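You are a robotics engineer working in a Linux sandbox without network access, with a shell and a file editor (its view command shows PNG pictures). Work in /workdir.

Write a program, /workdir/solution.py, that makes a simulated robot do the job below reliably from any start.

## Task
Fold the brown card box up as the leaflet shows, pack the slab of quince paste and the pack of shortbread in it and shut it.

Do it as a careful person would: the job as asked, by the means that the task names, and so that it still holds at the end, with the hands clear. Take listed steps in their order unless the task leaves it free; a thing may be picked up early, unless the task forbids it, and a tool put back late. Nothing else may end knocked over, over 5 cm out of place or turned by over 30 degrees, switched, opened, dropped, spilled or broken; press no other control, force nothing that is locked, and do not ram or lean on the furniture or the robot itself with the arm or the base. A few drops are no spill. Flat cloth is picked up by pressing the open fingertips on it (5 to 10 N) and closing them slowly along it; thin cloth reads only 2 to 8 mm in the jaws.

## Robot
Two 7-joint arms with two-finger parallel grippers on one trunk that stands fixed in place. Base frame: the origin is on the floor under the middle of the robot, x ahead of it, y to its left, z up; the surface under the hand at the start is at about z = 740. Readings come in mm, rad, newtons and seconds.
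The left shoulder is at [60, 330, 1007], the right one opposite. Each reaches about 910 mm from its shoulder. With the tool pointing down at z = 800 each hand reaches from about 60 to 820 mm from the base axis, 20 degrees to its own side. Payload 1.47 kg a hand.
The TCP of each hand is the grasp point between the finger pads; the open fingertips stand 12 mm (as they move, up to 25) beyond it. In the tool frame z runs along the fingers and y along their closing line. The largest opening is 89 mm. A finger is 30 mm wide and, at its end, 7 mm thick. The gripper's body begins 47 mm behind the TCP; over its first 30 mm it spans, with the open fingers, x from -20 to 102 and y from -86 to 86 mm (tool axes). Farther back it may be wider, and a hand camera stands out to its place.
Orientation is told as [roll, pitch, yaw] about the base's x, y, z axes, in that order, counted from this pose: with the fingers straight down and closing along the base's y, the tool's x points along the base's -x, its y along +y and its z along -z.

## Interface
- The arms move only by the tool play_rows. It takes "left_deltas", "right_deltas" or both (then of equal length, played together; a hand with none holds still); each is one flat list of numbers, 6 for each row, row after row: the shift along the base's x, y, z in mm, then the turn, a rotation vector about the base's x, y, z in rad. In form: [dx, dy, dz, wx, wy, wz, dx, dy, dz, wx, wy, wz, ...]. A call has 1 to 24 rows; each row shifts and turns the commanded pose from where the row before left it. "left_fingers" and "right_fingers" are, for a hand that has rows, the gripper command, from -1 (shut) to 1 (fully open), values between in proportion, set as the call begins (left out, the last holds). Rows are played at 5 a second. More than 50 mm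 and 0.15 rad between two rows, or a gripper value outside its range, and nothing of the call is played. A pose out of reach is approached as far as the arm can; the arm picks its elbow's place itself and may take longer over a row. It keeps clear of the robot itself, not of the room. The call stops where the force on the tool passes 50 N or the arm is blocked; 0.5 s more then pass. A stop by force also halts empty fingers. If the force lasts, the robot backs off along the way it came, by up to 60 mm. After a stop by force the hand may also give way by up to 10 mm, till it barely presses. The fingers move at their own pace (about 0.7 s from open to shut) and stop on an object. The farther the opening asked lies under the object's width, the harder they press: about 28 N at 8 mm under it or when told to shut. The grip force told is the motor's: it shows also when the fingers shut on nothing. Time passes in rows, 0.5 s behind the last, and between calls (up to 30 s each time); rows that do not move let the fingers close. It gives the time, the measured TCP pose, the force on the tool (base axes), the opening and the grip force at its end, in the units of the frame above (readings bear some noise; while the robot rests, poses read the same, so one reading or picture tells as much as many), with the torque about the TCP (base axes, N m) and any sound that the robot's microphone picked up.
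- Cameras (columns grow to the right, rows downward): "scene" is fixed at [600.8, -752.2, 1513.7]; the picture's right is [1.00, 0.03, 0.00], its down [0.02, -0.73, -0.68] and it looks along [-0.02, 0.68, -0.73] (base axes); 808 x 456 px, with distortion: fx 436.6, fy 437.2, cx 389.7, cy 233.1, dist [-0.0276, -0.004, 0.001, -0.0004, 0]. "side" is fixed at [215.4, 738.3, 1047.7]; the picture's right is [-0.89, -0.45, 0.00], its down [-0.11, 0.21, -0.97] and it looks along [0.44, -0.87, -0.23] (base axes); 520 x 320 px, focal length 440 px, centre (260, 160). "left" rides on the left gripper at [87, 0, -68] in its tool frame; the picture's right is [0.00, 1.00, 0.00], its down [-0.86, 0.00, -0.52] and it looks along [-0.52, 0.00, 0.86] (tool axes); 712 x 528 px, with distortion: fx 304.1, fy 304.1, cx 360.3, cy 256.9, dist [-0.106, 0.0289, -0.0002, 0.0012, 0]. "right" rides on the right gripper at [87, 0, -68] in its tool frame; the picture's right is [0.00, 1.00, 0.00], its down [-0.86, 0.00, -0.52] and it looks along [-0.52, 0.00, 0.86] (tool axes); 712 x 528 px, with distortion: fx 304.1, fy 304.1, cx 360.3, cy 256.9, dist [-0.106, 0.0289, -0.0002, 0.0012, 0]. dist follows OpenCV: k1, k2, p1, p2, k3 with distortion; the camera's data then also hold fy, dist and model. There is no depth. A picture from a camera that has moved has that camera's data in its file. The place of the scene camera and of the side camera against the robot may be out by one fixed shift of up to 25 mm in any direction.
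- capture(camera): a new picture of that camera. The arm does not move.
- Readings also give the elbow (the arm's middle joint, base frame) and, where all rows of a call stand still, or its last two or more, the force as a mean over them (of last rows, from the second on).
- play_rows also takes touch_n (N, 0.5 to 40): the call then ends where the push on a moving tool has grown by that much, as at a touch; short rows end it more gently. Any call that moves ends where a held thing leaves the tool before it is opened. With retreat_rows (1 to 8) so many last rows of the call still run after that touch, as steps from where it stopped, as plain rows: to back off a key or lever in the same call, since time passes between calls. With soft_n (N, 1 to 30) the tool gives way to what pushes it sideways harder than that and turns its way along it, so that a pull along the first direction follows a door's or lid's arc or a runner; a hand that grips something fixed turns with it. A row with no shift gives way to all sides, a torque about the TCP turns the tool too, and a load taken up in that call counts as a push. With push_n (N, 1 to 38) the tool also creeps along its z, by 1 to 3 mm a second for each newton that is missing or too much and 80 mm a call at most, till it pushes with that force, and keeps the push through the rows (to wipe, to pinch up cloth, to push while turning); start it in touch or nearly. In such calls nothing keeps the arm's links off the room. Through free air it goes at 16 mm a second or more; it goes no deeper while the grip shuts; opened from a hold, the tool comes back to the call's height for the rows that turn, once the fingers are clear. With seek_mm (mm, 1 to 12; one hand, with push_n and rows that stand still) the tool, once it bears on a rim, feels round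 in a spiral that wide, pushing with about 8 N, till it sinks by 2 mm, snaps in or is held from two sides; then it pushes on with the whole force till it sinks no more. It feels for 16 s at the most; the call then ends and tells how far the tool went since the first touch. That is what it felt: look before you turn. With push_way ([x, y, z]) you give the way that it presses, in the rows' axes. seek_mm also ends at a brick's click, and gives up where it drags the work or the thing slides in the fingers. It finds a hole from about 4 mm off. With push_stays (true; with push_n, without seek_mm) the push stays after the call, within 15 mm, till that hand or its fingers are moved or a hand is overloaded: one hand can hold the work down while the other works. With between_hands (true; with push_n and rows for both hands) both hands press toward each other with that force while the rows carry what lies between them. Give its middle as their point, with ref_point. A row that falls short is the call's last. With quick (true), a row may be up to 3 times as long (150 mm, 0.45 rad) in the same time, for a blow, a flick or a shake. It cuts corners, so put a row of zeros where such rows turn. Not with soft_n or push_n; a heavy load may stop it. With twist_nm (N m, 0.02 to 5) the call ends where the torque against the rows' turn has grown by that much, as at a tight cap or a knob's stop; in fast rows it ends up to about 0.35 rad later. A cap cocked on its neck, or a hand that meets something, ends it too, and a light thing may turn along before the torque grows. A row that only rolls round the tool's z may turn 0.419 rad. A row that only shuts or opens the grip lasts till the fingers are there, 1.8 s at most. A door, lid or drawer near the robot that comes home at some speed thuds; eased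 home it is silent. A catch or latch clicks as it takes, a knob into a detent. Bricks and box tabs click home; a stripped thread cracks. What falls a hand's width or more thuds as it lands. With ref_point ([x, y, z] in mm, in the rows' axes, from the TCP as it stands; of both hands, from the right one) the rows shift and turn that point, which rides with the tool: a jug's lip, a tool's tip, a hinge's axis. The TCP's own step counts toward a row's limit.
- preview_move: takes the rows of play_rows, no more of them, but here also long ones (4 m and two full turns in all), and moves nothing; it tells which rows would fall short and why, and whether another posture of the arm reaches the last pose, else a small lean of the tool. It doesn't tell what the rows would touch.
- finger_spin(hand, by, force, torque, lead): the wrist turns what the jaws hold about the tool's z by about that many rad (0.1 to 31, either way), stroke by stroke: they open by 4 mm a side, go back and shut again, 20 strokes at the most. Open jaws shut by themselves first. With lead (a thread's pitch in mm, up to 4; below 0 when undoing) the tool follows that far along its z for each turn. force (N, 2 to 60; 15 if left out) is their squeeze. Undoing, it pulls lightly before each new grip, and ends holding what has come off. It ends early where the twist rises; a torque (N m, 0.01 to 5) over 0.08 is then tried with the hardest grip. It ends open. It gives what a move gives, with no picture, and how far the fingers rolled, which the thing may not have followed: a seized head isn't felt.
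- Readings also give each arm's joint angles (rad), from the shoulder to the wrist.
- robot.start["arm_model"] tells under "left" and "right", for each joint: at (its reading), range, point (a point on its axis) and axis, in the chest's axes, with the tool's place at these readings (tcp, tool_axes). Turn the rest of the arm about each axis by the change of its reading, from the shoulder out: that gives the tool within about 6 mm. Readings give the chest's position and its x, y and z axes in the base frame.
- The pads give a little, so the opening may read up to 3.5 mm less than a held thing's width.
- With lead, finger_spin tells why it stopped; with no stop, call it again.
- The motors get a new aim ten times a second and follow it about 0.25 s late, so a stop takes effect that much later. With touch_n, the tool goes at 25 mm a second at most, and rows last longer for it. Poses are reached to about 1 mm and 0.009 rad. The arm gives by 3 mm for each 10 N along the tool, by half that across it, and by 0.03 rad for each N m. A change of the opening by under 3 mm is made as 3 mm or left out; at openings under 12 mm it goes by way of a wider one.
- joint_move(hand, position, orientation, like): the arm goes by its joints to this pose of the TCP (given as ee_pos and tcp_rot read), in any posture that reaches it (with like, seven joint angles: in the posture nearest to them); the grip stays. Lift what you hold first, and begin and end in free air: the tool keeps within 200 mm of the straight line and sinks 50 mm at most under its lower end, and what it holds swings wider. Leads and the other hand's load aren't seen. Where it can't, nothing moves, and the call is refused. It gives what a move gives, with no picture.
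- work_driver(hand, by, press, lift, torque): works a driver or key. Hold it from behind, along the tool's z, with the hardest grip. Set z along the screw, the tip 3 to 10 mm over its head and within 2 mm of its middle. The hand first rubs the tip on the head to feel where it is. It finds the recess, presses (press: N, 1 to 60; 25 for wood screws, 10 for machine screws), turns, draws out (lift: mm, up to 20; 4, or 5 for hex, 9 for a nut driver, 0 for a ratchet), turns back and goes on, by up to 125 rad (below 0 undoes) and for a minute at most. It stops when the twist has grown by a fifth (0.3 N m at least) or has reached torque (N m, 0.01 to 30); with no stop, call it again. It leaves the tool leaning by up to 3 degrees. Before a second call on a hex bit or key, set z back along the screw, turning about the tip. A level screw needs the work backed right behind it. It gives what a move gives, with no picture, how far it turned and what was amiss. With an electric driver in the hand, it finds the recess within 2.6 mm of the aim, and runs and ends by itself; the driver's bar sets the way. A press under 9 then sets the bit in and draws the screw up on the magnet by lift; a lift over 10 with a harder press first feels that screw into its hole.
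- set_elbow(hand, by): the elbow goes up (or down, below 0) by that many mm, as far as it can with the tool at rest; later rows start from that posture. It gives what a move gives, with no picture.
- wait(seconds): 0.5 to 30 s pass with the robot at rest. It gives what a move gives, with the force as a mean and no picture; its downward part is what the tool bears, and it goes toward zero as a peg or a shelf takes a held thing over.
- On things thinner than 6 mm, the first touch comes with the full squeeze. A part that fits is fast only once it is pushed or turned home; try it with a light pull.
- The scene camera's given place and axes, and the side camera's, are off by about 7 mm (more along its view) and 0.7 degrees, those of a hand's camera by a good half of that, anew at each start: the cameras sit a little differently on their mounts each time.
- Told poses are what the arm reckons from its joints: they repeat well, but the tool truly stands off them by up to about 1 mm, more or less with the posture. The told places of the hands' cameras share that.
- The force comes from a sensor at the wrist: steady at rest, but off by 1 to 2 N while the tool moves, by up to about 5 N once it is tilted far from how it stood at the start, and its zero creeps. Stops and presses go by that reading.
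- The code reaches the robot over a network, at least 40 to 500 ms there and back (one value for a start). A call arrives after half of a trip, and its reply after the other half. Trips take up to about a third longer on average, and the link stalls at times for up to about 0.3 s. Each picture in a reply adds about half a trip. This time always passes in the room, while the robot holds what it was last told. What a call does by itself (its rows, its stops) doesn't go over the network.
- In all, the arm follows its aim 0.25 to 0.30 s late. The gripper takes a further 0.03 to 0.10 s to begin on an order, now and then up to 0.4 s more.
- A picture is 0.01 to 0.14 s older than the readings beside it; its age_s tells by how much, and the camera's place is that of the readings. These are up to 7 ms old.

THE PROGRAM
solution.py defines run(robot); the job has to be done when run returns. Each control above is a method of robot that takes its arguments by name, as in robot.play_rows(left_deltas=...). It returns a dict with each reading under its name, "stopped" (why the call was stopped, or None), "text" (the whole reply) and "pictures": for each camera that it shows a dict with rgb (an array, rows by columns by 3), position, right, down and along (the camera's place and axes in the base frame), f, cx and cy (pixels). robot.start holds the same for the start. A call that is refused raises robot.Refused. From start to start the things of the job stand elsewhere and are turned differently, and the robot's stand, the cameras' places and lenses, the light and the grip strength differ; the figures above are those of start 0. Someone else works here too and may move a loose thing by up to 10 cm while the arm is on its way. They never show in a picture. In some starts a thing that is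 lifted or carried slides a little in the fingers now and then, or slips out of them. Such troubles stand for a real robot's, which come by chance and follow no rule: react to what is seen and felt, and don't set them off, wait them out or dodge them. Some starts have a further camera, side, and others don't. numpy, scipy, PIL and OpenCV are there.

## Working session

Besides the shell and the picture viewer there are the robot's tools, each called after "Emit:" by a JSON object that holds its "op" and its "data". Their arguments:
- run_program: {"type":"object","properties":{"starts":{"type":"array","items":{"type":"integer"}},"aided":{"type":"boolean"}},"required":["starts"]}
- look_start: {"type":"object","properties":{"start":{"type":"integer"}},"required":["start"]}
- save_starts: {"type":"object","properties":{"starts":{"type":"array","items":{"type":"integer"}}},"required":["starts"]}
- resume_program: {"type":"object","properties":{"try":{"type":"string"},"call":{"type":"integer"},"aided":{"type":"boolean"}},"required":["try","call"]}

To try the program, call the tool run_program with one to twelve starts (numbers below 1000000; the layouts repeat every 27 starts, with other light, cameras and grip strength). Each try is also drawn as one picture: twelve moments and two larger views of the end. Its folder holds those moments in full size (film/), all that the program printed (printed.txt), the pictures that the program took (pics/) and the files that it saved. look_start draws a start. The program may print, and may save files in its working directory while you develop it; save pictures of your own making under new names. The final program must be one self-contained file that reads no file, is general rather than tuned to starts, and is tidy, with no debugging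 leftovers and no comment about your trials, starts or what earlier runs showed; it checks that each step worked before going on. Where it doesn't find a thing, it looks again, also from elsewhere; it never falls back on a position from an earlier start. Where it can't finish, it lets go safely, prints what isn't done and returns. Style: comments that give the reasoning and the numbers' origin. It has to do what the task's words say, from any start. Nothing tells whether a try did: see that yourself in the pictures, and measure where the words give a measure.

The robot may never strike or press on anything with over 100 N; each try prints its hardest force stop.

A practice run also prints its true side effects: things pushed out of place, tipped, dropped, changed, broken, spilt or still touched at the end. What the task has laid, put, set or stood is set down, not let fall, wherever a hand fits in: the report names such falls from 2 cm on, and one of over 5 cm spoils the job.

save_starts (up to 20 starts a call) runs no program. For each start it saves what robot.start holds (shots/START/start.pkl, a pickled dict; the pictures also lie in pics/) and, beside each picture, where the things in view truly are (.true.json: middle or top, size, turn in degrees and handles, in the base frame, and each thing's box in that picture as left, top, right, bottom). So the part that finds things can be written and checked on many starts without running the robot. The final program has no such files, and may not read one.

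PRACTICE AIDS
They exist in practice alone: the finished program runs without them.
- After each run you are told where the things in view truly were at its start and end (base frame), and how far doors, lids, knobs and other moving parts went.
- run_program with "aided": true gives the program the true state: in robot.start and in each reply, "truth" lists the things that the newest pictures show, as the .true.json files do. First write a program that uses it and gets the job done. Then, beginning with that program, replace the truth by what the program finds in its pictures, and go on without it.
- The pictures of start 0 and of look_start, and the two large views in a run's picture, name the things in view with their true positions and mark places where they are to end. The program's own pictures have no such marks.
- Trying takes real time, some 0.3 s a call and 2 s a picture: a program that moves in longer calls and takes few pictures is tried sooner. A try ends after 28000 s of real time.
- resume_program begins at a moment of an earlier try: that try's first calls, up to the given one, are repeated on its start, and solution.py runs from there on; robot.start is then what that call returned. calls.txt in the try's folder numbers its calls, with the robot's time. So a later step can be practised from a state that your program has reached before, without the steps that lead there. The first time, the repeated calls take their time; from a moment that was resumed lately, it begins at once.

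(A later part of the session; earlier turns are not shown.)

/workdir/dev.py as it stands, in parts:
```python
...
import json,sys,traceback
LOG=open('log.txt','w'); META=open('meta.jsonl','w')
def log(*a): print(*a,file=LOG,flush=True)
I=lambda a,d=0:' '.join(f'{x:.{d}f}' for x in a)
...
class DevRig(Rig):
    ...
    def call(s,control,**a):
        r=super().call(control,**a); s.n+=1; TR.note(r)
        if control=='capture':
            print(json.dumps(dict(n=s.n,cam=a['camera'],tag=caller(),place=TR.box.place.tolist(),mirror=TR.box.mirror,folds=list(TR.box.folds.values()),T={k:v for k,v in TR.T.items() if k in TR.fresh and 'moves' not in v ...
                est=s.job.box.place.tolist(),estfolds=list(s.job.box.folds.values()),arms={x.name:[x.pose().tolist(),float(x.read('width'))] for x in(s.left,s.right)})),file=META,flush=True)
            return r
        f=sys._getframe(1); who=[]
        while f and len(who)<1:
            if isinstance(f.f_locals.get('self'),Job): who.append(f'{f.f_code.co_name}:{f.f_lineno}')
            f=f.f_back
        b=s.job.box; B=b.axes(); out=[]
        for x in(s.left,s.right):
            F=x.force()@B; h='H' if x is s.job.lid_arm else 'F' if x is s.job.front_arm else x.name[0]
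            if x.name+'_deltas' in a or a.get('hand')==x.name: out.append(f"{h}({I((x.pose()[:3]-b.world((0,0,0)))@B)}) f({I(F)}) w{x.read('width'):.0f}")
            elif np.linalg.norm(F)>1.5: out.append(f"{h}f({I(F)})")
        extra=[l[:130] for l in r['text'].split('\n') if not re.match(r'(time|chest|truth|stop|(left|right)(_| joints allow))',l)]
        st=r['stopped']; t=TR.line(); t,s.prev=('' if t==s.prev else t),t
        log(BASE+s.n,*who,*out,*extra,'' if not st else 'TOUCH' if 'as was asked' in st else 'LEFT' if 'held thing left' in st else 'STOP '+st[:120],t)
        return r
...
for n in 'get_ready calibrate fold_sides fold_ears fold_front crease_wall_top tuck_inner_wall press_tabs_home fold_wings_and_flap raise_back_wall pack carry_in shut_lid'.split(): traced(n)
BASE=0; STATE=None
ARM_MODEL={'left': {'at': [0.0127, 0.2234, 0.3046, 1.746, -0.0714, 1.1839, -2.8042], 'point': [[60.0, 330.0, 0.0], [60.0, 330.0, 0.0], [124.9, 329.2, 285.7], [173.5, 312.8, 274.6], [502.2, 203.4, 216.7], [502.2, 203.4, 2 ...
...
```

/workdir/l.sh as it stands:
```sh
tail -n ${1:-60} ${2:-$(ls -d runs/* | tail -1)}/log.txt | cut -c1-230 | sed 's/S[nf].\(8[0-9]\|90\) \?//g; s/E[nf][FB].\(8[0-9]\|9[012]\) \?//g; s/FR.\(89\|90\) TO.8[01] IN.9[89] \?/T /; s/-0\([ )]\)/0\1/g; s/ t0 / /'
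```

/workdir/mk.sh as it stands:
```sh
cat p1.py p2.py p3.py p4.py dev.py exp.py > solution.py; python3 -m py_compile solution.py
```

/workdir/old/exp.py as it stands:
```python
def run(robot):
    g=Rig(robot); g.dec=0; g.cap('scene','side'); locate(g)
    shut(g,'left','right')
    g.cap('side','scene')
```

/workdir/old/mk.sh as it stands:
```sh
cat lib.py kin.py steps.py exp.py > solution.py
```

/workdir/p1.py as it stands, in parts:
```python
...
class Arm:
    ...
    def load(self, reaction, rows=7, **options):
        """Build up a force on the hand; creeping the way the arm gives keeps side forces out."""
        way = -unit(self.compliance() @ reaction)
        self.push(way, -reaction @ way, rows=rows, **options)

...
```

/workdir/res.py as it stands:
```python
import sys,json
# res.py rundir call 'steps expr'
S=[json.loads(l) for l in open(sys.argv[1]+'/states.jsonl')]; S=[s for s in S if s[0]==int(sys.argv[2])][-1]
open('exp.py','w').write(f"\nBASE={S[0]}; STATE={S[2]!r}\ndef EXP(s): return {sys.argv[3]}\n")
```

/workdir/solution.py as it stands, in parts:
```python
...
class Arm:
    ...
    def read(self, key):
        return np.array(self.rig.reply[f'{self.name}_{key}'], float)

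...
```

```bash
cd /workdir; sh l.sh 32 runs/051_start33 | head -22; grep -n "128 \|130 \|131 \|132 " runs/051_start33/calls.txt | cut -c1-400
```

```text
114 fold_ear:1000 Hf(0 -1 25) F(-56 -60 27) f(0 0 0) w8 LEFT | 569 -114 0 EnF=122 
115 fold_ear:1000 Hf(0 -1 25) F(-49 -87 28) f(0 0 0) w8  | 569 -114 0 Sn=79 
116 fold_ear:1001 Hf(0 -1 25) F(-48 -87 94) f(0 0 0) w25  
   fold .9 0.44
118 fold_ear:994 Hf(0 -1 25) F(86 -121 94) f(0 0 0) w45  | 569 -114 0 Sn?79 
   fit True 71 92 moved -0.2 -1.5 0.4 err -1.3 -2.0 0.5 
120 fold_ear:996 Hf(0 -1 25) F(87 -121 28) f(0 0 0) w45  | 569 -114 0 Sn?79 
121 fold_ear:997 Hf(0 0 25) F(87 -121 28) f(1 0 0) w9  | 569 -114 0 Sn?79 EfF=5
122 fold_ear:998 Hf(0 -1 25) F(49 -88 28) f(0 0 0) w8  | 569 -114 0 Sn?79 EfF=78
123 fold_ear:998 Hf(-1 0 25) F(68 -49 27) f(0 3 -1) w10  | 569 -114 0 Sn?79 EfF=142
124 fold_ear:999 Hf(-1 0 25) Ff(0 3 -1)  
125 fold_ear:1000 Hf(-1 0 25) F(49 -87 28) f(0 1 0) w8  | 569 -114 0 Sn?79 
126 fold_ear:1001 Hf(0 -1 24) F(49 -86 95) f(0 0 0) w24  
   fold .1 0.47
128 fold_ear:994 Hf(0 -1 24) F(84 112 94) f(0 0 0) w44 right hand out of reach, approached as far as the arm can: row 13 (row 13: joint 1 at its end (1 is at the shoulder); short by 9.0  | 569 -114 0 Sn=79 EfF=8
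   fit True 41 72 moved 1.1 0.9 -0.3 err 0.3 -1.1 -0.0 
130 fold_ear:996 Hf(0 -1 25) F(85 114 62) f(0 0 0) w44 right hand out of reach, approached as far as the arm can: row 3 (row 3: joint 1 at its end (1 is at the shoulder); short by 7.0 m  
131 fold_ear:997 Hf(0 -1 25) F(87 116 53) f(1 0 3) w9 right hand out of reach, approached as far as the arm can: row 1 (row 1: joint 1 at its end (1 is at the shoulder); short by 6.0 m  | 569 -114 0 t1 Sn=79 
132 fold_ear:998 Hf(-1 -1 25) F(86 116 44) f(1 0 0) w9 right hand out of reach, approached as far as the arm can: row 1 (row 1: joint 1 at its end (1 is at the shoulder); short by 19.0   | 569 -114 0 Sn=79 
FAILED ped']
              ~~~~~~~~~^^^^^^^^^^^^^^^^^^^^^^^^^^^^^^^^
  File "solution.py", line 1355, in call
128:128 339.4 s play_rows
130:130 341.0 s play_rows
131:131 342.5 s play_rows
132:132 343.5 s play_rows
```

```bash
cd /workdir; tail -3 runs/051_start46/log.txt | cut -c1-500; tail -2 runs/051_start45/log.txt | cut -c1-500;  tail -2 runs/051_start39/log.txt | cut -c1-500; grep "^128 \|^132 " runs/051_start33/log.txt; python3 -c "
import pickle,glob
s=pickle.load(open(sorted(glob.glob('shots/*/start.pkl'))[0],'rb'))
print(s['arm_model']['right']['range'])
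"; python3 -c "
from PIL import Image
print(Image.open('runs/051_start46/film.png').size, Image.open('runs/051_start46/film/11_481s.png').size if 0 else '')"; ls runs/051_start46/film
```

```text
183 tuck_inner_wall:1076 F(-2 -85 3) f(0 1 1) w30 Hf(0 1 27)  | 512 112 1 t0 FR=89 TO=73 IN=96 Sn=89 EnF=90 EnB=89 Sf=89 EfF=90 EfB=87
184 tuck_inner_wall:1077 F(-9 -86 20) f(-1 -0 -0) w30 STOP stopped in row 3 (right hand): the force on the tool passed its limit at 50 N (the readings are from after the stop); th | 511 115 1 t0 FR=89 TO=70 IN=93 Sn=88 EnF=90 EnB=89 Sf=88 EfF=90 EfB=87
FAILED the left hand was blocked
200 tuck_inner_wall:1073 F(1 -82 12) f(0 -2 0) w11 Hf(-1 1 1) STOP stopped in row 4 (right hand): the force on the tool passed its limit at 50 N (the readings are from after the stop); th | 509 107 1 t0 FR=90 TO=70 IN=109 Sn=89 EnF=90 EnB=89 Sf=89 EfF=90 EfB=89
FAILED the left hand was blocked
198 tuck_inner_wall:1073 Hf(-1 1 3) F(2 -82 14) f(0 -1 -0) w16 STOP stopped in row 4 (left hand): the force on the tool passed its limit at 50 N (the readings are from after the stop); the | 557 -109 -1 t0 FR=89 TO=72 IN=101 Sn=89 EnF=90 EnB=88 Sf=89 EfF=90 EfB=87
FAILED the right hand was blocked
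128 fold_ear:994 Hf(-0 -1 24) F(84 112 94) f(-0 0 0) w44 right hand out of reach, approached as far as the arm can: row 13 (row 13: joint 1 at its end (1 is at the shoulder); short by 9.0  | 569 -114 -0 t0 Sn=79 EnF=85 Sf=80 EfF=84
132 fold_ear:998 Hf(-1 -1 25) F(86 116 44) f(1 -0 0) w9 right hand out of reach, approached as far as the arm can: row 1 (row 1: joint 1 at its end (1 is at the shoulder); short by 19.0   | 569 -114 -0 t0 Sn=79 EnF=85 Sf=86 EfF=84
[[-3.05433, 3.05433], [-2.02458, 2.05949], [-3.05433, 3.05433], [-0.05236, 3.15905], [-3.05433, 3.05433], [-1.65806, 3.10669], [-3.05433, 3.05433]]
(1280, 1000) 
00_0s.png
01_21s.png
02_53s.png
03_84s.png
04_106s.png
05_135s.png
06_170s.png
07_222s.png
08_267s.png
09_327s.png
10_409s.png
11_482s.png
```

View /workdir/runs/051_start46/film.png

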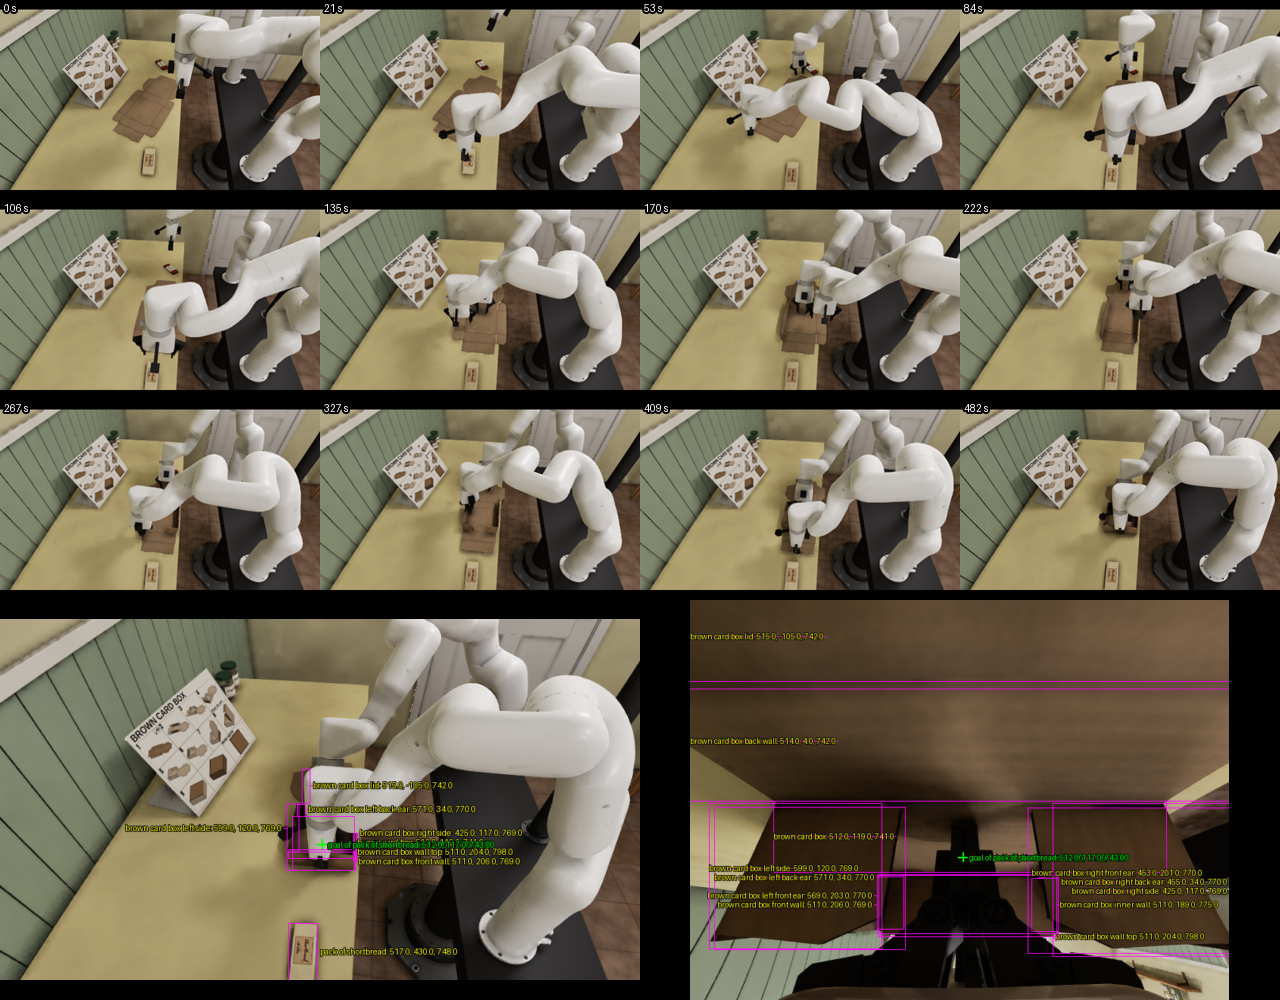

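```bash
cd /workdir; grep "^==" runs/051_start33/log.txt runs/051_start39/log.txt runs/051_start46/log.txt runs/051_start45/log.txt| cut -c1-80
python3 - <<'P'
s=open('dev.py').read()
s=s.replace("""w{x.read('width'):.0f}")
            elif""","""w{x.read('width'):.0f}"+(f" J[{I(x.read('joint angles'),1)}]" if JOINTS or 'reach' in r['text'] or abs(x.read('joint angles')[[0,2,4,6]]).max()>2.85 else ''))
            elif""")
s=s.replace("BASE=0; STATE=None","BASE=0; STATE=None; JOINTS=False")
s=s.replace("""        who=[]
""","""        who=[]
""")
s=s.replace("st[:120]","st[:60]")
s=s.replace("""        st=r['stopped'];""","""        JL.append([BASE+s.n,*who,s.left.read('joint angles').tolist(),s.right.read('joint angles').tolist(),s.left.aim.round().tolist(),s.right.aim.round().tolist()]); print(json.dumps(JL[-1]),file=JF,flush=True)
        st=r['stopped'];""")
s=s.replace("LOG=open('log.txt','w');","JL=[]; JF=open('joints.jsonl','w'); LOG=open('log.txt','w');")
open('dev.py','w').write(s)
P
python3 res.py runs/051_start33 $(grep "== fold_sides" runs/051_start33/log.txt | awk '{print $3}') '[s.fold_sides,s.fold_ears]' && sh mk.sh; grep -c . solution.py
```

```text
runs/051_start33/log.txt:== get_ready 6 13s
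runs/051_start33/log.txt:== calibrate 38 98s
runs/051_start33/log.txt:== fold_sides 52 136s
runs/051_start33/log.txt:== fold_ears 101 254s
runs/051_start39/log.txt:== get_ready 6 13s
runs/051_start39/log.txt:== calibrate 46 112s
runs/051_start39/log.txt:== fold_sides 60 148s
runs/051_start39/log.txt:== fold_ears 110 268s
runs/051_start39/log.txt:== fold_front 158 422s
runs/051_start39/log.txt:== crease_wall_top 181 470s
runs/051_start39/log.txt:== tuck_inner_wall 189 495s
runs/051_start46/log.txt:== get_ready 6 13s
runs/051_start46/log.txt:== calibrate 28 67s
runs/051_start46/log.txt:== fold_sides 42 103s
runs/051_start46/log.txt:== fold_ears 91 217s
runs/051_start46/log.txt:== fold_front 139 376s
runs/051_start46/log.txt:== crease_wall_top 162 425s
runs/051_start46/log.txt:== tuck_inner_wall 170 449s
runs/051_start45/log.txt:== get_ready 6 14s
runs/051_start45/log.txt:== calibrate 47 142s
runs/051_start45/log.txt:== fold_sides 61 183s
runs/051_start45/log.txt:== fold_ears 110 312s
runs/051_start45/log.txt:== fold_front 159 484s
runs/051_start45/log.txt:== crease_wall_top 182 540s
runs/051_start45/log.txt:== tuck_inner_wall 190 567s
1207
```

Emit:
{"op": "resume_program", "data": {"try": "051_start33", "call": 52, "aided": true}}

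```text
start 33: the program ran to its end; ended at 309 s after 81 calls; force stops 0; side effects: treat box is still touched; treat box left side is still touched; picture: runs/052_start33/film.png
truly, at the start (base frame, mm): brown card box middle [647.0, -84.0, 741.0], turned 39.0 degrees; slab of quince paste middle [766.0, -441.0, 748.0], turned 172.0 degrees; brown card box inside top [646.0, -82.0, 743.0], turned 39.0 degrees; pack of shortbread middle [647.0, 301.0, 748.0], turned 156.0 degrees; brown card box lid flap middle [441.0, 171.0, 741.0], turned to 0.0 degrees (shut 90.0, open 0.0); brown card box lid middle [506.0, 90.0, 741.0], turned to -0.0 degrees (shut 90.0, open 0.0); brown card box left lid wing middle [424.0, 28.0, 741.0], turned to 0.0 degrees (shut 90.0, open 0.0); brown card box right lid wing middle [585.0, 158.0, 741.0], turned to 0.0 degrees (shut 90.0, open 0.0); brown card box back wall middle [575.0, 5.0, 741.0], turned to -0.0 degrees (shut 90.0, open 0.0); brown card box left back ear middle [487.0, -68.0, 741.0], turned to 0.0 degrees (shut 90.0, open 0.0); brown card box right back ear middle [664.0, 76.0, 741.0], turned to 0.0 degrees (shut 90.0, open 0.0); brown card box left side middle [558.0, -155.0, 741.0], turned to 0.0 degrees (shut 90.0, open 0.0); brown card box right side middle [735.0, -12.0, 741.0], turned to -0.0 degrees (shut 90.0, open 0.0)
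truly, at the end (base frame, mm): brown card box middle [568.0, -115.0, 741.0], turned 0.0 degrees; slab of quince paste middle [766.0, -441.0, 748.0], turned 172.0 degrees; brown card box inside top [568.0, -113.0, 743.0], turned 0.0 degrees; pack of shortbread middle [673.0, 342.0, 748.0], turned 154.0 degrees; brown card box back wall middle [568.0, 0.0, 742.0], turned to 0.4 degrees (shut 90.0, open 0.0); brown card box left side middle [501.0, -115.0, 761.0], turned to 134.8 degrees (shut 90.0, open 0.0); brown card box left back ear middle [500.0, -2.0, 762.0], turned to -2.9 degrees (shut 90.0, open 0.0); brown card box right side middle [659.0, -115.0, 769.0], turned to 81.2 degrees (shut 90.0, open 0.0); brown card box left front ear middle [500.0, -227.0, 762.0], turned to -2.9 degrees (shut 90.0, open 0.0); brown card box right back ear middle [659.0, -2.0, 768.0], turned to -1.0 degrees (shut 90.0, open 0.0); brown card box front wall middle [568.0, -229.0, 742.0], turned to -0.0 degrees (shut 90.0, open 0.0); brown card box lid middle [568.0, 109.0, 742.0], turned to -0.4 degrees (shut 90.0, open 0.0); brown card box wall top middle [568.0, -260.0, 742.0], turned to -0.0 degrees (shut 90.0, open 0.0); brown card box right front ear middle [660.0, -227.0, 769.0], turned to -1.0 degrees (shut 90.0, open 0.0); brown card box inner wall middle [568.0, -290.0, 742.0], turned to 0.0 degrees (shut 90.0, open 0.0); brown card box left lid wing middle [465.0, 112.0, 742.0], turned to 0.1 degrees (shut 90.0, open 0.0)
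truly, parts that move: brown card box lid flap turns from 90 (shut) to 0 (open) degrees: 0 at the start, -0.1 to 0 on the way, -0.1 at the end; brown card box lid turns from 90 (shut) to 0 (open) degrees: -0 at the start, -0.4 to -0 on the way, -0.4 at the end; brown card box left lid wing turns from 90 (shut) to 0 (open) degrees: 0 at the start, 0 to 0.1 on the way, 0.1 at the end; brown card box right lid wing turns from 90 (shut) to 0 (open) degrees: 0 at the start, 0 to 0 on the way, 0 at the end; brown card box back wall turns from 90 (shut) to 0 (open) degrees: -0 at the start, -0 to 0.4 on the way, 0.4 at the end; brown card box left back ear turns from 90 (shut) to 0 (open) degrees: 0 at the start, -13.4 to 0.1 on the way, -2.9 at the end; brown card box right back ear turns from 90 (shut) to 0 (open) degrees: 0 at the start, -4.7 to 0.1 on the way, -1 at the end; brown card box left side turns from 90 (shut) to 0 (open) degrees: 0 at the start, 0 to 141.4 on the way, 134.8 at the end
FAILED a panel slipped off the pad each time
```

```bash
cd /workdir; sh l.sh 62 runs/052_start33; python3 - <<'P'
import json,numpy as np
for l in open('runs/052_start33/joints.jsonl'):
    r=json.loads(l)
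    if 'park' in r[1] or 'prise' in r[1]: print(r[0],r[1],np.round(r[3],1),r[5])
P
```

```text
73 fold_up:962 Hf(-3 0 36) F(40 -45 32) f(2 -1 3) w36  | 567 -115 -1 Sf=133
74 fold_up:963 Hf(-3 0 37) F(38 -45 30) f(3 0 6) w36  | 567 -115 -1 Sf=136 EfF=-2 EfB=-2
75 fold_up:964 Hf(-3 0 37) Ff(2 0 5)  | 567 -115 -1 Sf=137 EfF=-5 EfB=-5
76 fold_up:966 Hf(-3 0 36) F(90 -44 41) f(0 0 0) w35  | 567 -115 -1 
77 fold_up:968 Hf(-3 0 36) F(89 -45 110) f(0 0 0) w35  
   fold .4 0.44
79 prise:921 Hf(-3 0 36) F(-104 -45 80) f(0 0 0) w89 J[2.2 -1.5 -1.4 2.3 -1.4 1.6 2.9]  
80 brace:908 H(-5 45 7) f(2 1 37) w43  
81 brace:908 H(-5 45 7) f(6 1 37) w43  
   fit True 68 97 moved -0.3 0.3 -0.3 err -0.3 -0.7 0.1 
83 meet_edge:914 Hf(5 1 38) F(-103 -45 -5) f(0 -1 0) w89 J[2.2 -1.5 -1.6 2.3 -1.6 1.5 2.9]  
84 meet_edge:915 Hf(6 1 37) F(-102 -45 -11) f(0 0 0) w89 J[2.2 -1.5 -1.6 2.3 -1.6 1.5 2.9]  
85 meet_edge:916 Hf(6 1 37) F(-95 -44 -12) f(-5 -2 0) w89 J[2.2 -1.5 -1.6 2.3 -1.6 1.5 2.9]  
86 prise:926 Hf(6 0 37) F(-94 -45 -12) f(-13 -2 0) w89 J[2.2 -1.5 -1.6 2.3 -1.6 1.5 2.9]  | 568 -115 -1 
87 prise:928 Hf(7 1 36) F(-77 -45 27) f(-10 -3 5) w89  | 569 -115 0 Sn=46 
88 prise:930 Hf(7 1 36) F(-96 -46 27) f(0 0 0) w89 J[2.2 -1.5 -1.5 2.3 -1.5 1.5 2.9]  | 569 -115 0 Sn=19 
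89 brace:908 H(-4 45 7) f(2 0 38) w42  
   fit False 4 40 moved 0.0 0.0 0.0 err -2.6 -0.8 -0.9 
91 fold_up:953 Hf(2 0 38) F(-134 -45 33) f(0 0 0) w35 J[2.1 -1.4 -1.5 2.5 -1.6 1.5 3.0]  
92 fold_up:954 Hf(2 0 38) F(-132 -45 6) f(0 0 0) w35 J[2.1 -1.5 -1.6 2.5 -1.7 1.5 3.0]  | 569 -115 0 Sn=14 
93 fold_up:956 Hf(2 0 38) F(-74 -44 46) f(-4 2 -2) w35 J[2.1 -1.4 -1.5 2.3 -1.6 1.5 2.9]  | 569 -115 0 
94 fold_up:962 Hf(2 0 38) F(-38 -44 32) f(-1 0 4) w35  | 569 -115 0 Sn=133 
95 fold_up:963 Hf(2 0 37) F(-37 -44 30) f(-2 1 6) w35  | 569 -115 0 Sn=135 
96 fold_up:964 Hf(2 0 38) Ff(-1 0 5)  | 569 -115 0 Sn=136 EnF=-2 
97 fold_up:966 Hf(3 0 38) F(-89 -46 40) f(0 0 0) w35  | 569 -115 0 Sn=131 
98 fold_up:968 Hf(3 0 38) F(-89 -46 109) f(0 -1 0) w35  
   fold Sn None 0.09
100 prise:921 Hf(3 0 38) F(-103 -44 80) f(0 0 0) w89 J[2.2 -1.4 -1.4 2.3 -1.4 1.6 2.9]  
101 brace:908 H(-5 45 7) f(7 0 37) w42  
   fit True 134 166 moved 2.2 1.0 0.8 err 0.2 0.2 -0.1 
103 meet_edge:914 Hf(6 0 35) F(-101 -45 5) f(0 1 7) w90 J[2.1 -1.5 -1.6 2.3 -1.6 1.5 2.9]  | 569 -115 0 Sn=141 EnF=-13 EnB=-13 
104 meet_edge:915 Hf(5 1 36) F(-104 -44 1) f(-2 0 4) w89 J[2.1 -1.5 -1.6 2.3 -1.6 1.5 2.9] TOUCH | 569 -115 0 Sn=140 EnF=-13 EnB=-13 
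105 meet_edge:916 Hf(5 1 36) F(-102 -44 2) f(-2 1 5) w88 J[2.2 -1.5 -1.6 2.3 -1.6 1.5 2.9]  
106 prise:926 Hf(5 1 36) F(-91 -47 3) f(-7 1 3) w86 J[2.2 -1.5 -1.6 2.3 -1.6 1.5 2.9]  | 569 -115 0 Sn=141 EnF=-13 EnB=-13 
107 prise:928 Hf(5 0 37) F(3 -50 38) f(0 0 0) w89  | 569 -115 0 Sn=134 
108 prise:930 Hf(6 0 36) F(-17 -51 53) f(0 0 0) w89  
109 prise:934 Hf(6 1 37) F(-104 -44 81) f(0 0 0) w89 J[2.2 -1.4 -1.4 2.3 -1.4 1.6 2.9]  
   fit True 136 164 moved -0.2 0.5 0.0 err 0.1 0.7 -0.2 
111 meet_edge:914 Hf(5 0 36) F(-102 -43 2) f(-2 1 11) w89 J[2.2 -1.5 -1.6 2.3 -1.6 1.4 2.9]  | 569 -115 0 Sn=141 EnF=-13 EnB=-13 
112 meet_edge:915 Hf(5 0 37) F(-103 -43 2) f(-2 0 5) w89 J[2.2 -1.4 -1.6 2.3 -1.6 1.4 2.9] TOUCH | 569 -115 0 Sn=140 EnF=-13 EnB=-13 
113 meet_edge:916 Hf(5 0 37) F(-101 -43 3) f(-3 2 4) w88 J[2.2 -1.4 -1.6 2.3 -1.6 1.4 2.9]  
114 prise:926 Hf(5 0 37) F(-91 -46 4) f(-7 1 3) w87 J[2.2 -1.4 -1.6 2.3 -1.6 1.4 2.9]  
115 prise:928 Hf(5 0 37) F(5 -49 39) f(0 0 0) w89  | 569 -115 0 Sn=135 
116 prise:930 Hf(5 0 37) F(-15 -49 54) f(0 0 0) w89  
117 prise:934 Hf(5 0 37) F(-103 -46 81) f(0 0 0) w89 J[2.1 -1.4 -1.4 2.3 -1.4 1.5 2.9]  | 569 -115 0 Sn=134 
   fit True 131 160 moved 0.1 -0.1 0.1 err 0.1 0.8 -0.2 
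119 meet_edge:914 Hf(5 0 37) F(-102 -43 2) f(-1 0 11) w89 J[2.2 -1.4 -1.6 2.3 -1.6 1.4 2.9]  | 569 -115 0 Sn=141 EnF=-13 EnB=-13 
120 meet_edge:915 Hf(5 0 37) F(-102 -43 3) f(-2 -1 4) w89 J[2.2 -1.4 -1.6 2.3 -1.6 1.4 2.9] TOUCH | 569 -115 0 Sn=140 EnF=-13 EnB=-13 
121 meet_edge:916 Hf(5 0 37) F(-102 -43 3) f(-2 1 4) w88 J[2.2 -1.4 -1.6 2.3 -1.5 1.4 2.9]  
122 prise:926 Hf(5 0 37) F(-91 -46 5) f(-6 2 3) w87 J[2.2 -1.4 -1.6 2.3 -1.5 1.4 2.9]  | 569 -115 0 Sn=141 EnF=-13 EnB=-13 
123 prise:928 Hf(5 0 37) F(6 -49 40) f(0 0 0) w89  | 569 -115 0 Sn=135 EnF=-2 EnB=-2 
124 prise:930 Hf(5 0 37) F(-14 -49 55) f(0 0 0) w89  
125 prise:934 Hf(5 0 37) F(-103 -45 80) f(0 0 0) w89 J[2.1 -1.3 -1.4 2.3 -1.4 1.5 2.9]  
   fit True 131 159 moved -0.6 -0.1 0.1 err -0.1 0.7 -0.0 | 568 -115 0 Sn=135 EnF=-2 EnB=-2 
127 meet_edge:914 Hf(5 0 37) F(-102 -43 2) f(-1 0 10) w89 J[2.2 -1.4 -1.6 2.3 -1.5 1.4 2.9]  | 568 -115 0 Sn=141 EnF=-13 EnB=-13 
128 meet_edge:915 Hf(5 0 37) F(-104 -43 1) f(-2 0 4) w89 J[2.2 -1.4 -1.6 2.3 -1.6 1.4 2.9] TOUCH | 568 -115 0 Sn=140 EnF=-13 EnB=-13 
129 meet_edge:916 Hf(5 0 37) F(-102 -43 2) f(-3 1 4) w88 J[2.2 -1.4 -1.6 2.3 -1.5 1.4 2.9]  | 568 -115 0 Sn=140 EnF=-13 EnB=-13 
130 prise:926 Hf(5 0 37) F(-91 -46 3) f(-6 1 2) w87 J[2.2 -1.4 -1.6 2.3 -1.5 1.4 2.9]  | 568 -115 0 Sn=141 EnF=-13 EnB=-13 
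131 prise:928 Hf(5 0 37) F(4 -49 39) f(0 0 0) w89  | 568 -115 0 Sn=135 EnF=-3 EnB=-3 
132 prise:930 Hf(5 -1 37) F(-16 -50 54) f(0 0 0) w89  
133 prise:934 Hf(6 0 37) F(-103 -45 80) f(0 0 0) w89 J[2.1 -1.3 -1.4 2.3 -1.3 1.5 2.9]  
FAILED a panel slipped off the pad each time
53 park:875 [ 2.2 -0.1 -2.4  1.9 -0.1  1.1  1.4] [545.0, -425.0, 940.0, -90.0, 0.0, 0.0]
59 prise:921 [ 2.9 -0.9 -2.3  1.3 -0.6  1.3  2.2] [670.0, -161.0, 820.0, -91.0, 4.0, -0.0]
65 prise:926 [ 2.9 -1.  -2.3  1.4 -0.7  1.1  2.2] [666.0, -161.0, 729.0, -91.0, 4.0, -0.0]
66 prise:928 [ 2.8 -0.9 -2.3  1.5 -0.7  1.1  2.3] [642.0, -158.0, 759.0, -91.0, 4.0, -0.0]
67 prise:930 [ 2.9 -1.  -2.3  1.3 -0.7  1.2  2.2] [669.0, -162.0, 765.0, -91.0, 4.0, -0.0]
79 prise:921 [ 2.2 -1.5 -1.4  2.3 -1.4  1.6  2.9] [463.0, -159.0, 820.0, -91.0, -4.0, 0.0]
86 prise:926 [ 2.2 -1.5 -1.6  2.3 -1.6  1.5  2.9] [473.0, -158.0, 729.0, -91.0, -4.0, 0.0]
87 prise:928 [ 2.2 -1.5 -1.5  2.2 -1.5  1.5  2.8] [492.0, -160.0, 765.0, -91.0, -4.0, 0.0]
88 prise:930 [ 2.2 -1.5 -1.5  2.3 -1.5  1.5  2.9] [469.0, -159.0, 767.0, -91.0, -4.0, 0.0]
100 prise:921 [ 2.2 -1.4 -1.4  2.3 -1.4  1.6  2.9] [463.0, -158.0, 820.0, -91.0, -4.0, 0.0]
106 prise:926 [ 2.2 -1.5 -1.6  2.3 -1.6  1.5  2.9] [468.0, -159.0, 739.0, -90.0, -5.0, -0.0]
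107 prise:928 [ 2.3 -1.4 -1.6  1.9 -1.5  1.5  2.7] [494.0, -163.0, 777.0, -90.0, -5.0, -0.0]
108 prise:930 [ 2.3 -1.4 -1.5  2.  -1.5  1.5  2.7] [552.0, -164.0, 793.0, -90.0, -4.0, -0.0]
109 prise:934 [ 2.2 -1.4 -1.4  2.3 -1.4  1.6  2.9] [466.0, -159.0, 820.0, -90.0, -4.0, 0.0]
114 prise:926 [ 2.2 -1.4 -1.6  2.3 -1.6  1.4  2.9] [469.0, -158.0, 741.0, -90.0, -5.0, -0.0]
115 prise:928 [ 2.3 -1.4 -1.6  1.9 -1.5  1.5  2.7] [493.0, -161.0, 778.0, -90.0, -5.0, -0.0]
116 prise:930 [ 2.3 -1.4 -1.5  2.  -1.4  1.5  2.7] [554.0, -162.0, 794.0, -90.0, -5.0, -0.0]
117 prise:934 [ 2.1 -1.4 -1.4  2.3 -1.4  1.5  2.9] [465.0, -158.0, 820.0, -90.0, -4.0, 0.0]
122 prise:926 [ 2.2 -1.4 -1.6  2.3 -1.5  1.4  2.9] [468.0, -158.0, 741.0, -90.0, -5.0, -0.0]
123 prise:928 [ 2.3 -1.4 -1.6  1.9 -1.4  1.5  2.7] [494.0, -162.0, 779.0, -90.0, -5.0, -0.0]
124 prise:930 [ 2.3 -1.3 -1.6  2.  -1.4  1.5  2.7] [555.0, -163.0, 795.0, -90.0, -4.0, -0.0]
125 prise:934 [ 2.1 -1.3 -1.4  2.3 -1.4  1.5  2.9] [466.0, -159.0, 820.0, -90.0, -4.0, 0.0]
130 prise:926 [ 2.2 -1.4 -1.6  2.3 -1.5  1.4  2.9] [468.0, -158.0, 740.0, -89.0, -5.0, -0.0]
131 prise:928 [ 2.3 -1.3 -1.6  1.9 -1.4  1.4  2.7] [493.0, -162.0, 778.0, -89.0, -5.0, -0.0]
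132 prise:930 [ 2.3 -1.3 -1.6  2.  -1.4  1.4  2.7] [552.0, -163.0, 794.0, -90.0, -4.0, -0.0]
133 prise:934 [ 2.1 -1.3 -1.4  2.3 -1.3  1.5  2.9] [465.0, -159.0, 820.0, -90.0, -4.0, 0.0]
```

View /workdir/runs/052_start33/film.png

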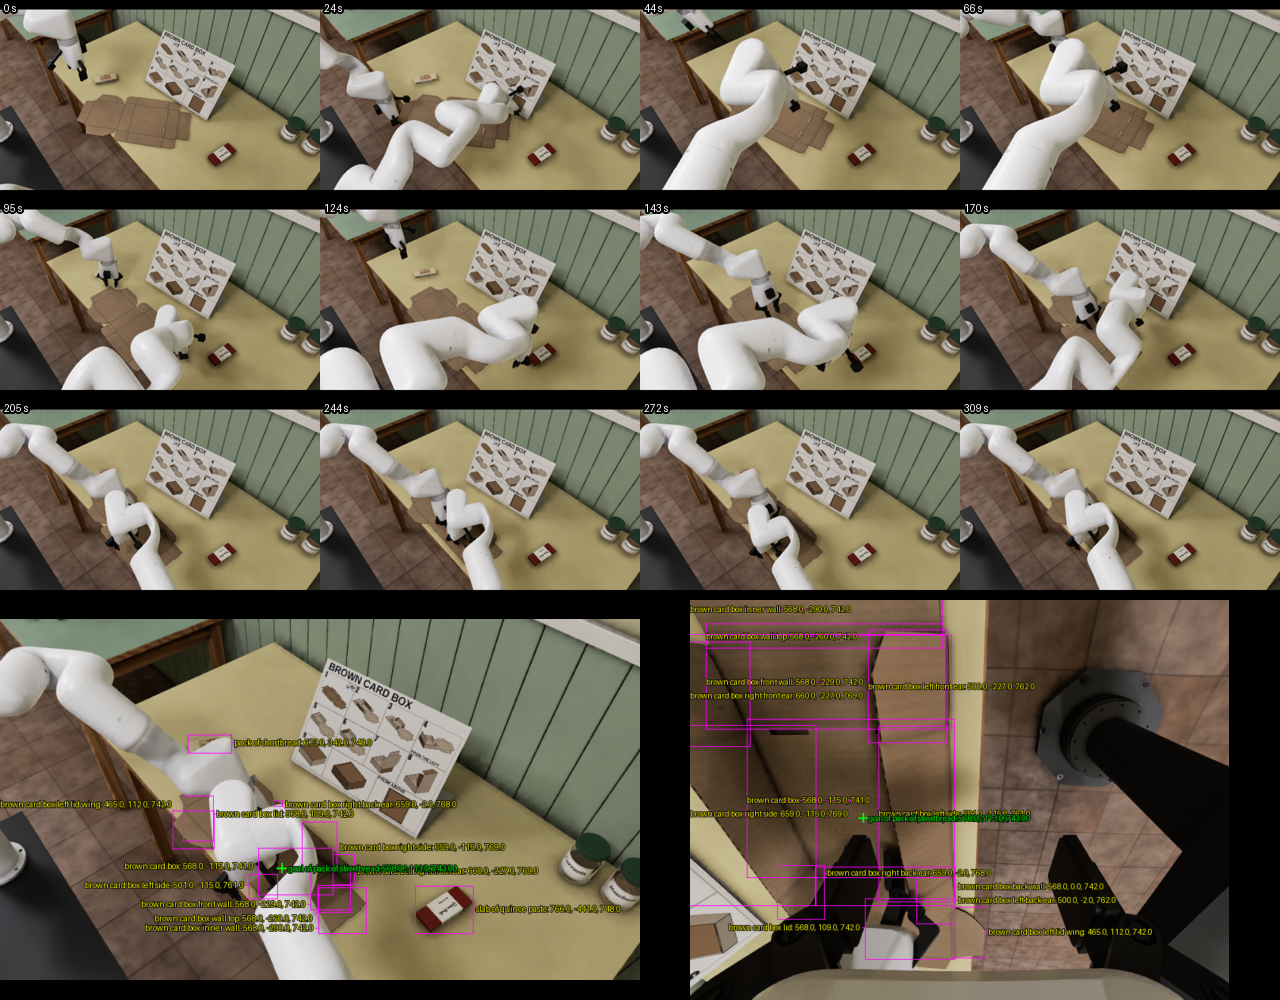

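```bash
cd /workdir; ls runs/052_start33/pics | tail -20; grep -h "brace" runs/05[01]*/log.txt | awk '{print $3,$4,$5}' | sort | uniq -c | sort -k2 | head -40; cat geom.py | head -60
```

```text
079_right.json
079_right.png
089_right.json
089_right.png
100_right.json
100_right.png
105_right.json
105_right.png
114_right.json
114_right.png
125_right.json
125_right.png
128_right.json
128_right.png
137_right.json
137_right.png
146_right.json
146_right.png
155_right.json
155_right.png
      1 F(-0 166 8)
      1 F(-1 163 7)
      3 F(-1 164 7)
      3 F(-1 165 7)
      1 F(-1 166 7)
      1 F(-1 166 8)
      1 F(-2 164 7)
      3 F(-2 165 7)
      1 F(-2 166 6)
      3 F(-2 166 7)
      1 F(-3 164 6)
      4 F(-3 166 7)
      1 F(-4 163 7)
      1 F(-4 165 6)
      1 F(-4 165 7)
      1 F(-4 166 6)
      1 F(-5 167 7)
      1 F(0 165 7)
      3 H(-0 45 7)
      1 H(-0 49 9)
      2 H(-0 50 9)
      1 H(-0 51 8)
      4 H(-1 44 7)
      1 H(-1 44 8)
      1 H(-1 45 7)
      1 H(-1 45 8)
      1 H(-2 43 6)
      1 H(-2 44 6)
      2 H(-2 44 7)
      2 H(-2 46 7)
      1 H(-2 47 6)
      1 H(-2 49 8)
      1 H(-2 50 9)
      1 H(-2 51 9)
      1 H(-2 52 8)
      1 H(-3 44 6)
      4 H(-3 45 7)
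      1 H(-3 46 7)
      1 H(-3 47 6)
      2 H(-3 50 9)
import numpy as np, cv2
from scipy.spatial import ConvexHull
from scipy.spatial.transform import Rotation as Rot
from PIL import Image
A=lambda *a:np.array(a,float)
R0=np.diag([-1.,1,-1])
rx=lambda d:Rot.from_euler('x',d,degrees=True).as_matrix()
ry=lambda d:Rot.from_euler('y',d,degrees=True).as_matrix()
rz=lambda d:Rot.from_euler('z',d,degrees=True).as_matrix()
def tipz(w): return np.sqrt(55**2-(w/2-9)**2)-29.7
def sym(p): return p+[(-u,v) for u,v in p[::-1]]
PAN={'base':(None,None,None,sym([(86.6,-86.6),(86.6,86.6)])),
 'FW':('base',(0,-86.6),(-1,0),sym([(86.6,-141.5),(86.6,-86.6)])),'WT':('FW',(0,-141.5),(-1,0),sym([(82,-148.6),(82,-141.5)])),
 'IW':('WT',(0,-148.6),(-1,0),sym([(79,-201),(82,-148.6)])),'BW':('base',(0,86.6),(1,0),sym([(86.6,86.6),(86.6,141.5)])),
 'L':('BW',(0,141.5),(1,0),sym([(82,141.5),(82,304.6)])),'LF':('L',(0,304.6),(1,0),sym([(77,304.6),(65,351)]))}
for n,s in(('L',-1),('R',1)):
    m=lambda P:[(s*u,v) for u,v in P]
    PAN[n+'S']=('base',(s*86.6,0),(0,-s),m([(86.6,-83.2),(141.5,-83.2),(141.5,83.2),(86.6,83.2)]))
    for e,t in(('FE',-1),('BE',1)): PAN[n+e]=(n+'S',(0,t*83.2),(t,0),m([(89,t*83.2),(140,t*83.2),(140,t*123),(130,t*142),(89,t*142)]))
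    PAN[n+'LW']=('L',(s*82,0),(0,-s),m([(82,148),(92,155),(108,174),(125,200),(125,281),(82,298)]))
def frames(ang):
    F={}
    for k,(par,o,a,P) in PAN.items():
        if par is None: F[k]=(np.eye(3),A(0,0,1.5)); continue
        R,p=F[par];o=A(*o,0);Q=Rot.from_rotvec(np.radians(ang.get(k,0))*A(*a,0)).as_matrix()
        F[k]=(R@Q,p+R@(o-Q@o))
    return F
def box(ang):
    return {k:np.array([(u,v,z) for u,v in PAN[k][3] for z in(-1.5,1.5)])@R.T+p for k,(R,p) in frames(ang).items()}
def cub(x,y,z): return np.array([(a,b,c) for a in x for b in y for c in z],float)
def cyl(r,z,c=(0,0)): return np.array([(c[0]+r*np.cos(t),c[1]+r*np.sin(t),k) for t in np.arange(12)*np.pi/6 for k in z])
def grip(p,R,w,name='h',tip=25):
    """p: point `tip` mm beyond the TCP"""
    t=tipz(w);h=w/2;G={}
    for s,n in((1,'+'),(-1,'-')):
        pr=lambda x,P:np.array([(a,s*y,z) for y,z in P for a in(-x,x)])
        G['pad'+n]=pr(15,[(h,t),(h+7,t),(h+12,t-38),(h,t-38)])
        G['fing'+n]=pr(13,[(h+4,t-38),(h+12,t-30),(h+33,t-58),(h+30,t-68),(h+5,t-52)])
        G['knuck'+n]=pr(8,[(h+20,t-57),(h+33,t-58),(min(86,h+52),t-72),(min(86,h+52),t-82),(38,-98),(28,-90)])
        G['inner'+n]=pr(14,[(h+5,t-46),(h+16,t-44),(26,-78),(14,-76)])
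    G['body']=np.vstack([cub((-20,20),(-32,32),(-47,)),cub((-33,33),(-50,50),(-95,)),cyl(38,(-150,))])
    G['wrist']=cyl(42,(-150,-290)); G['cam']=cub((70,102),(-13,13),(-84,-50)); G['black']=cub((-60,-33),(-25,25),(-78,-126))
    G['stalk']=np.vstack([cub((76,84),(-5,5),(-80,-72)),cub((30,38),(-5,5),(-120,-110))])
    return {name+k:(V-A(0,0,tip))@R.T+p for k,V in G.items()}
def samp(V):
    H=ConvexHull(V);E={tuple(sorted((s[i],s[(i+1)%3]))) for s in H.simplices for i in range(3)}
    return np.vstack([np.linspace(V[a],V[b],int(np.linalg.norm(V[a]-V[b])/2)+2) for a,b in E]),H.equations
def clear(X,Y,lim=12):
    SX={k:samp(V) for k,V in X.items()};SY={k:samp(V) for k,V in Y.items()};out=[]
    for a,(P,E) in SX.items():
        for b,(Q,F) in SY.items():
            if (np.maximum(P.min(0)-Q.max(0),Q.min(0)-P.max(0))>lim).any(): continue
            d=min((P@F[:,:3].T+F[:,3]).max(1).min(),(Q@E[:,:3].T+E[:,3]).max(1).min())
            if d<lim: out.append((round(float(d),1),a,b))
    return sorted(out)
def low(X): return sorted((round(float(V[:,2].min()),1),k) for k,V in X.items())[:4]
def draw(parts,az,el,c=(0,0,50),s=1.2,W=560,H=420):
    M=rx(el-90)@rz(az);im=np.full((H,W,3),235,'u1');zb=np.full((H,W),-1e9);yy,xx=np.mgrid[:H,:W]
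    for k,V in parts.items():
        col=A(200,150,100) if k in PAN else A(90,120,220) if k[0]=='l' else A(90,190,110) if k[0]=='r' else A(200,80,80)
```

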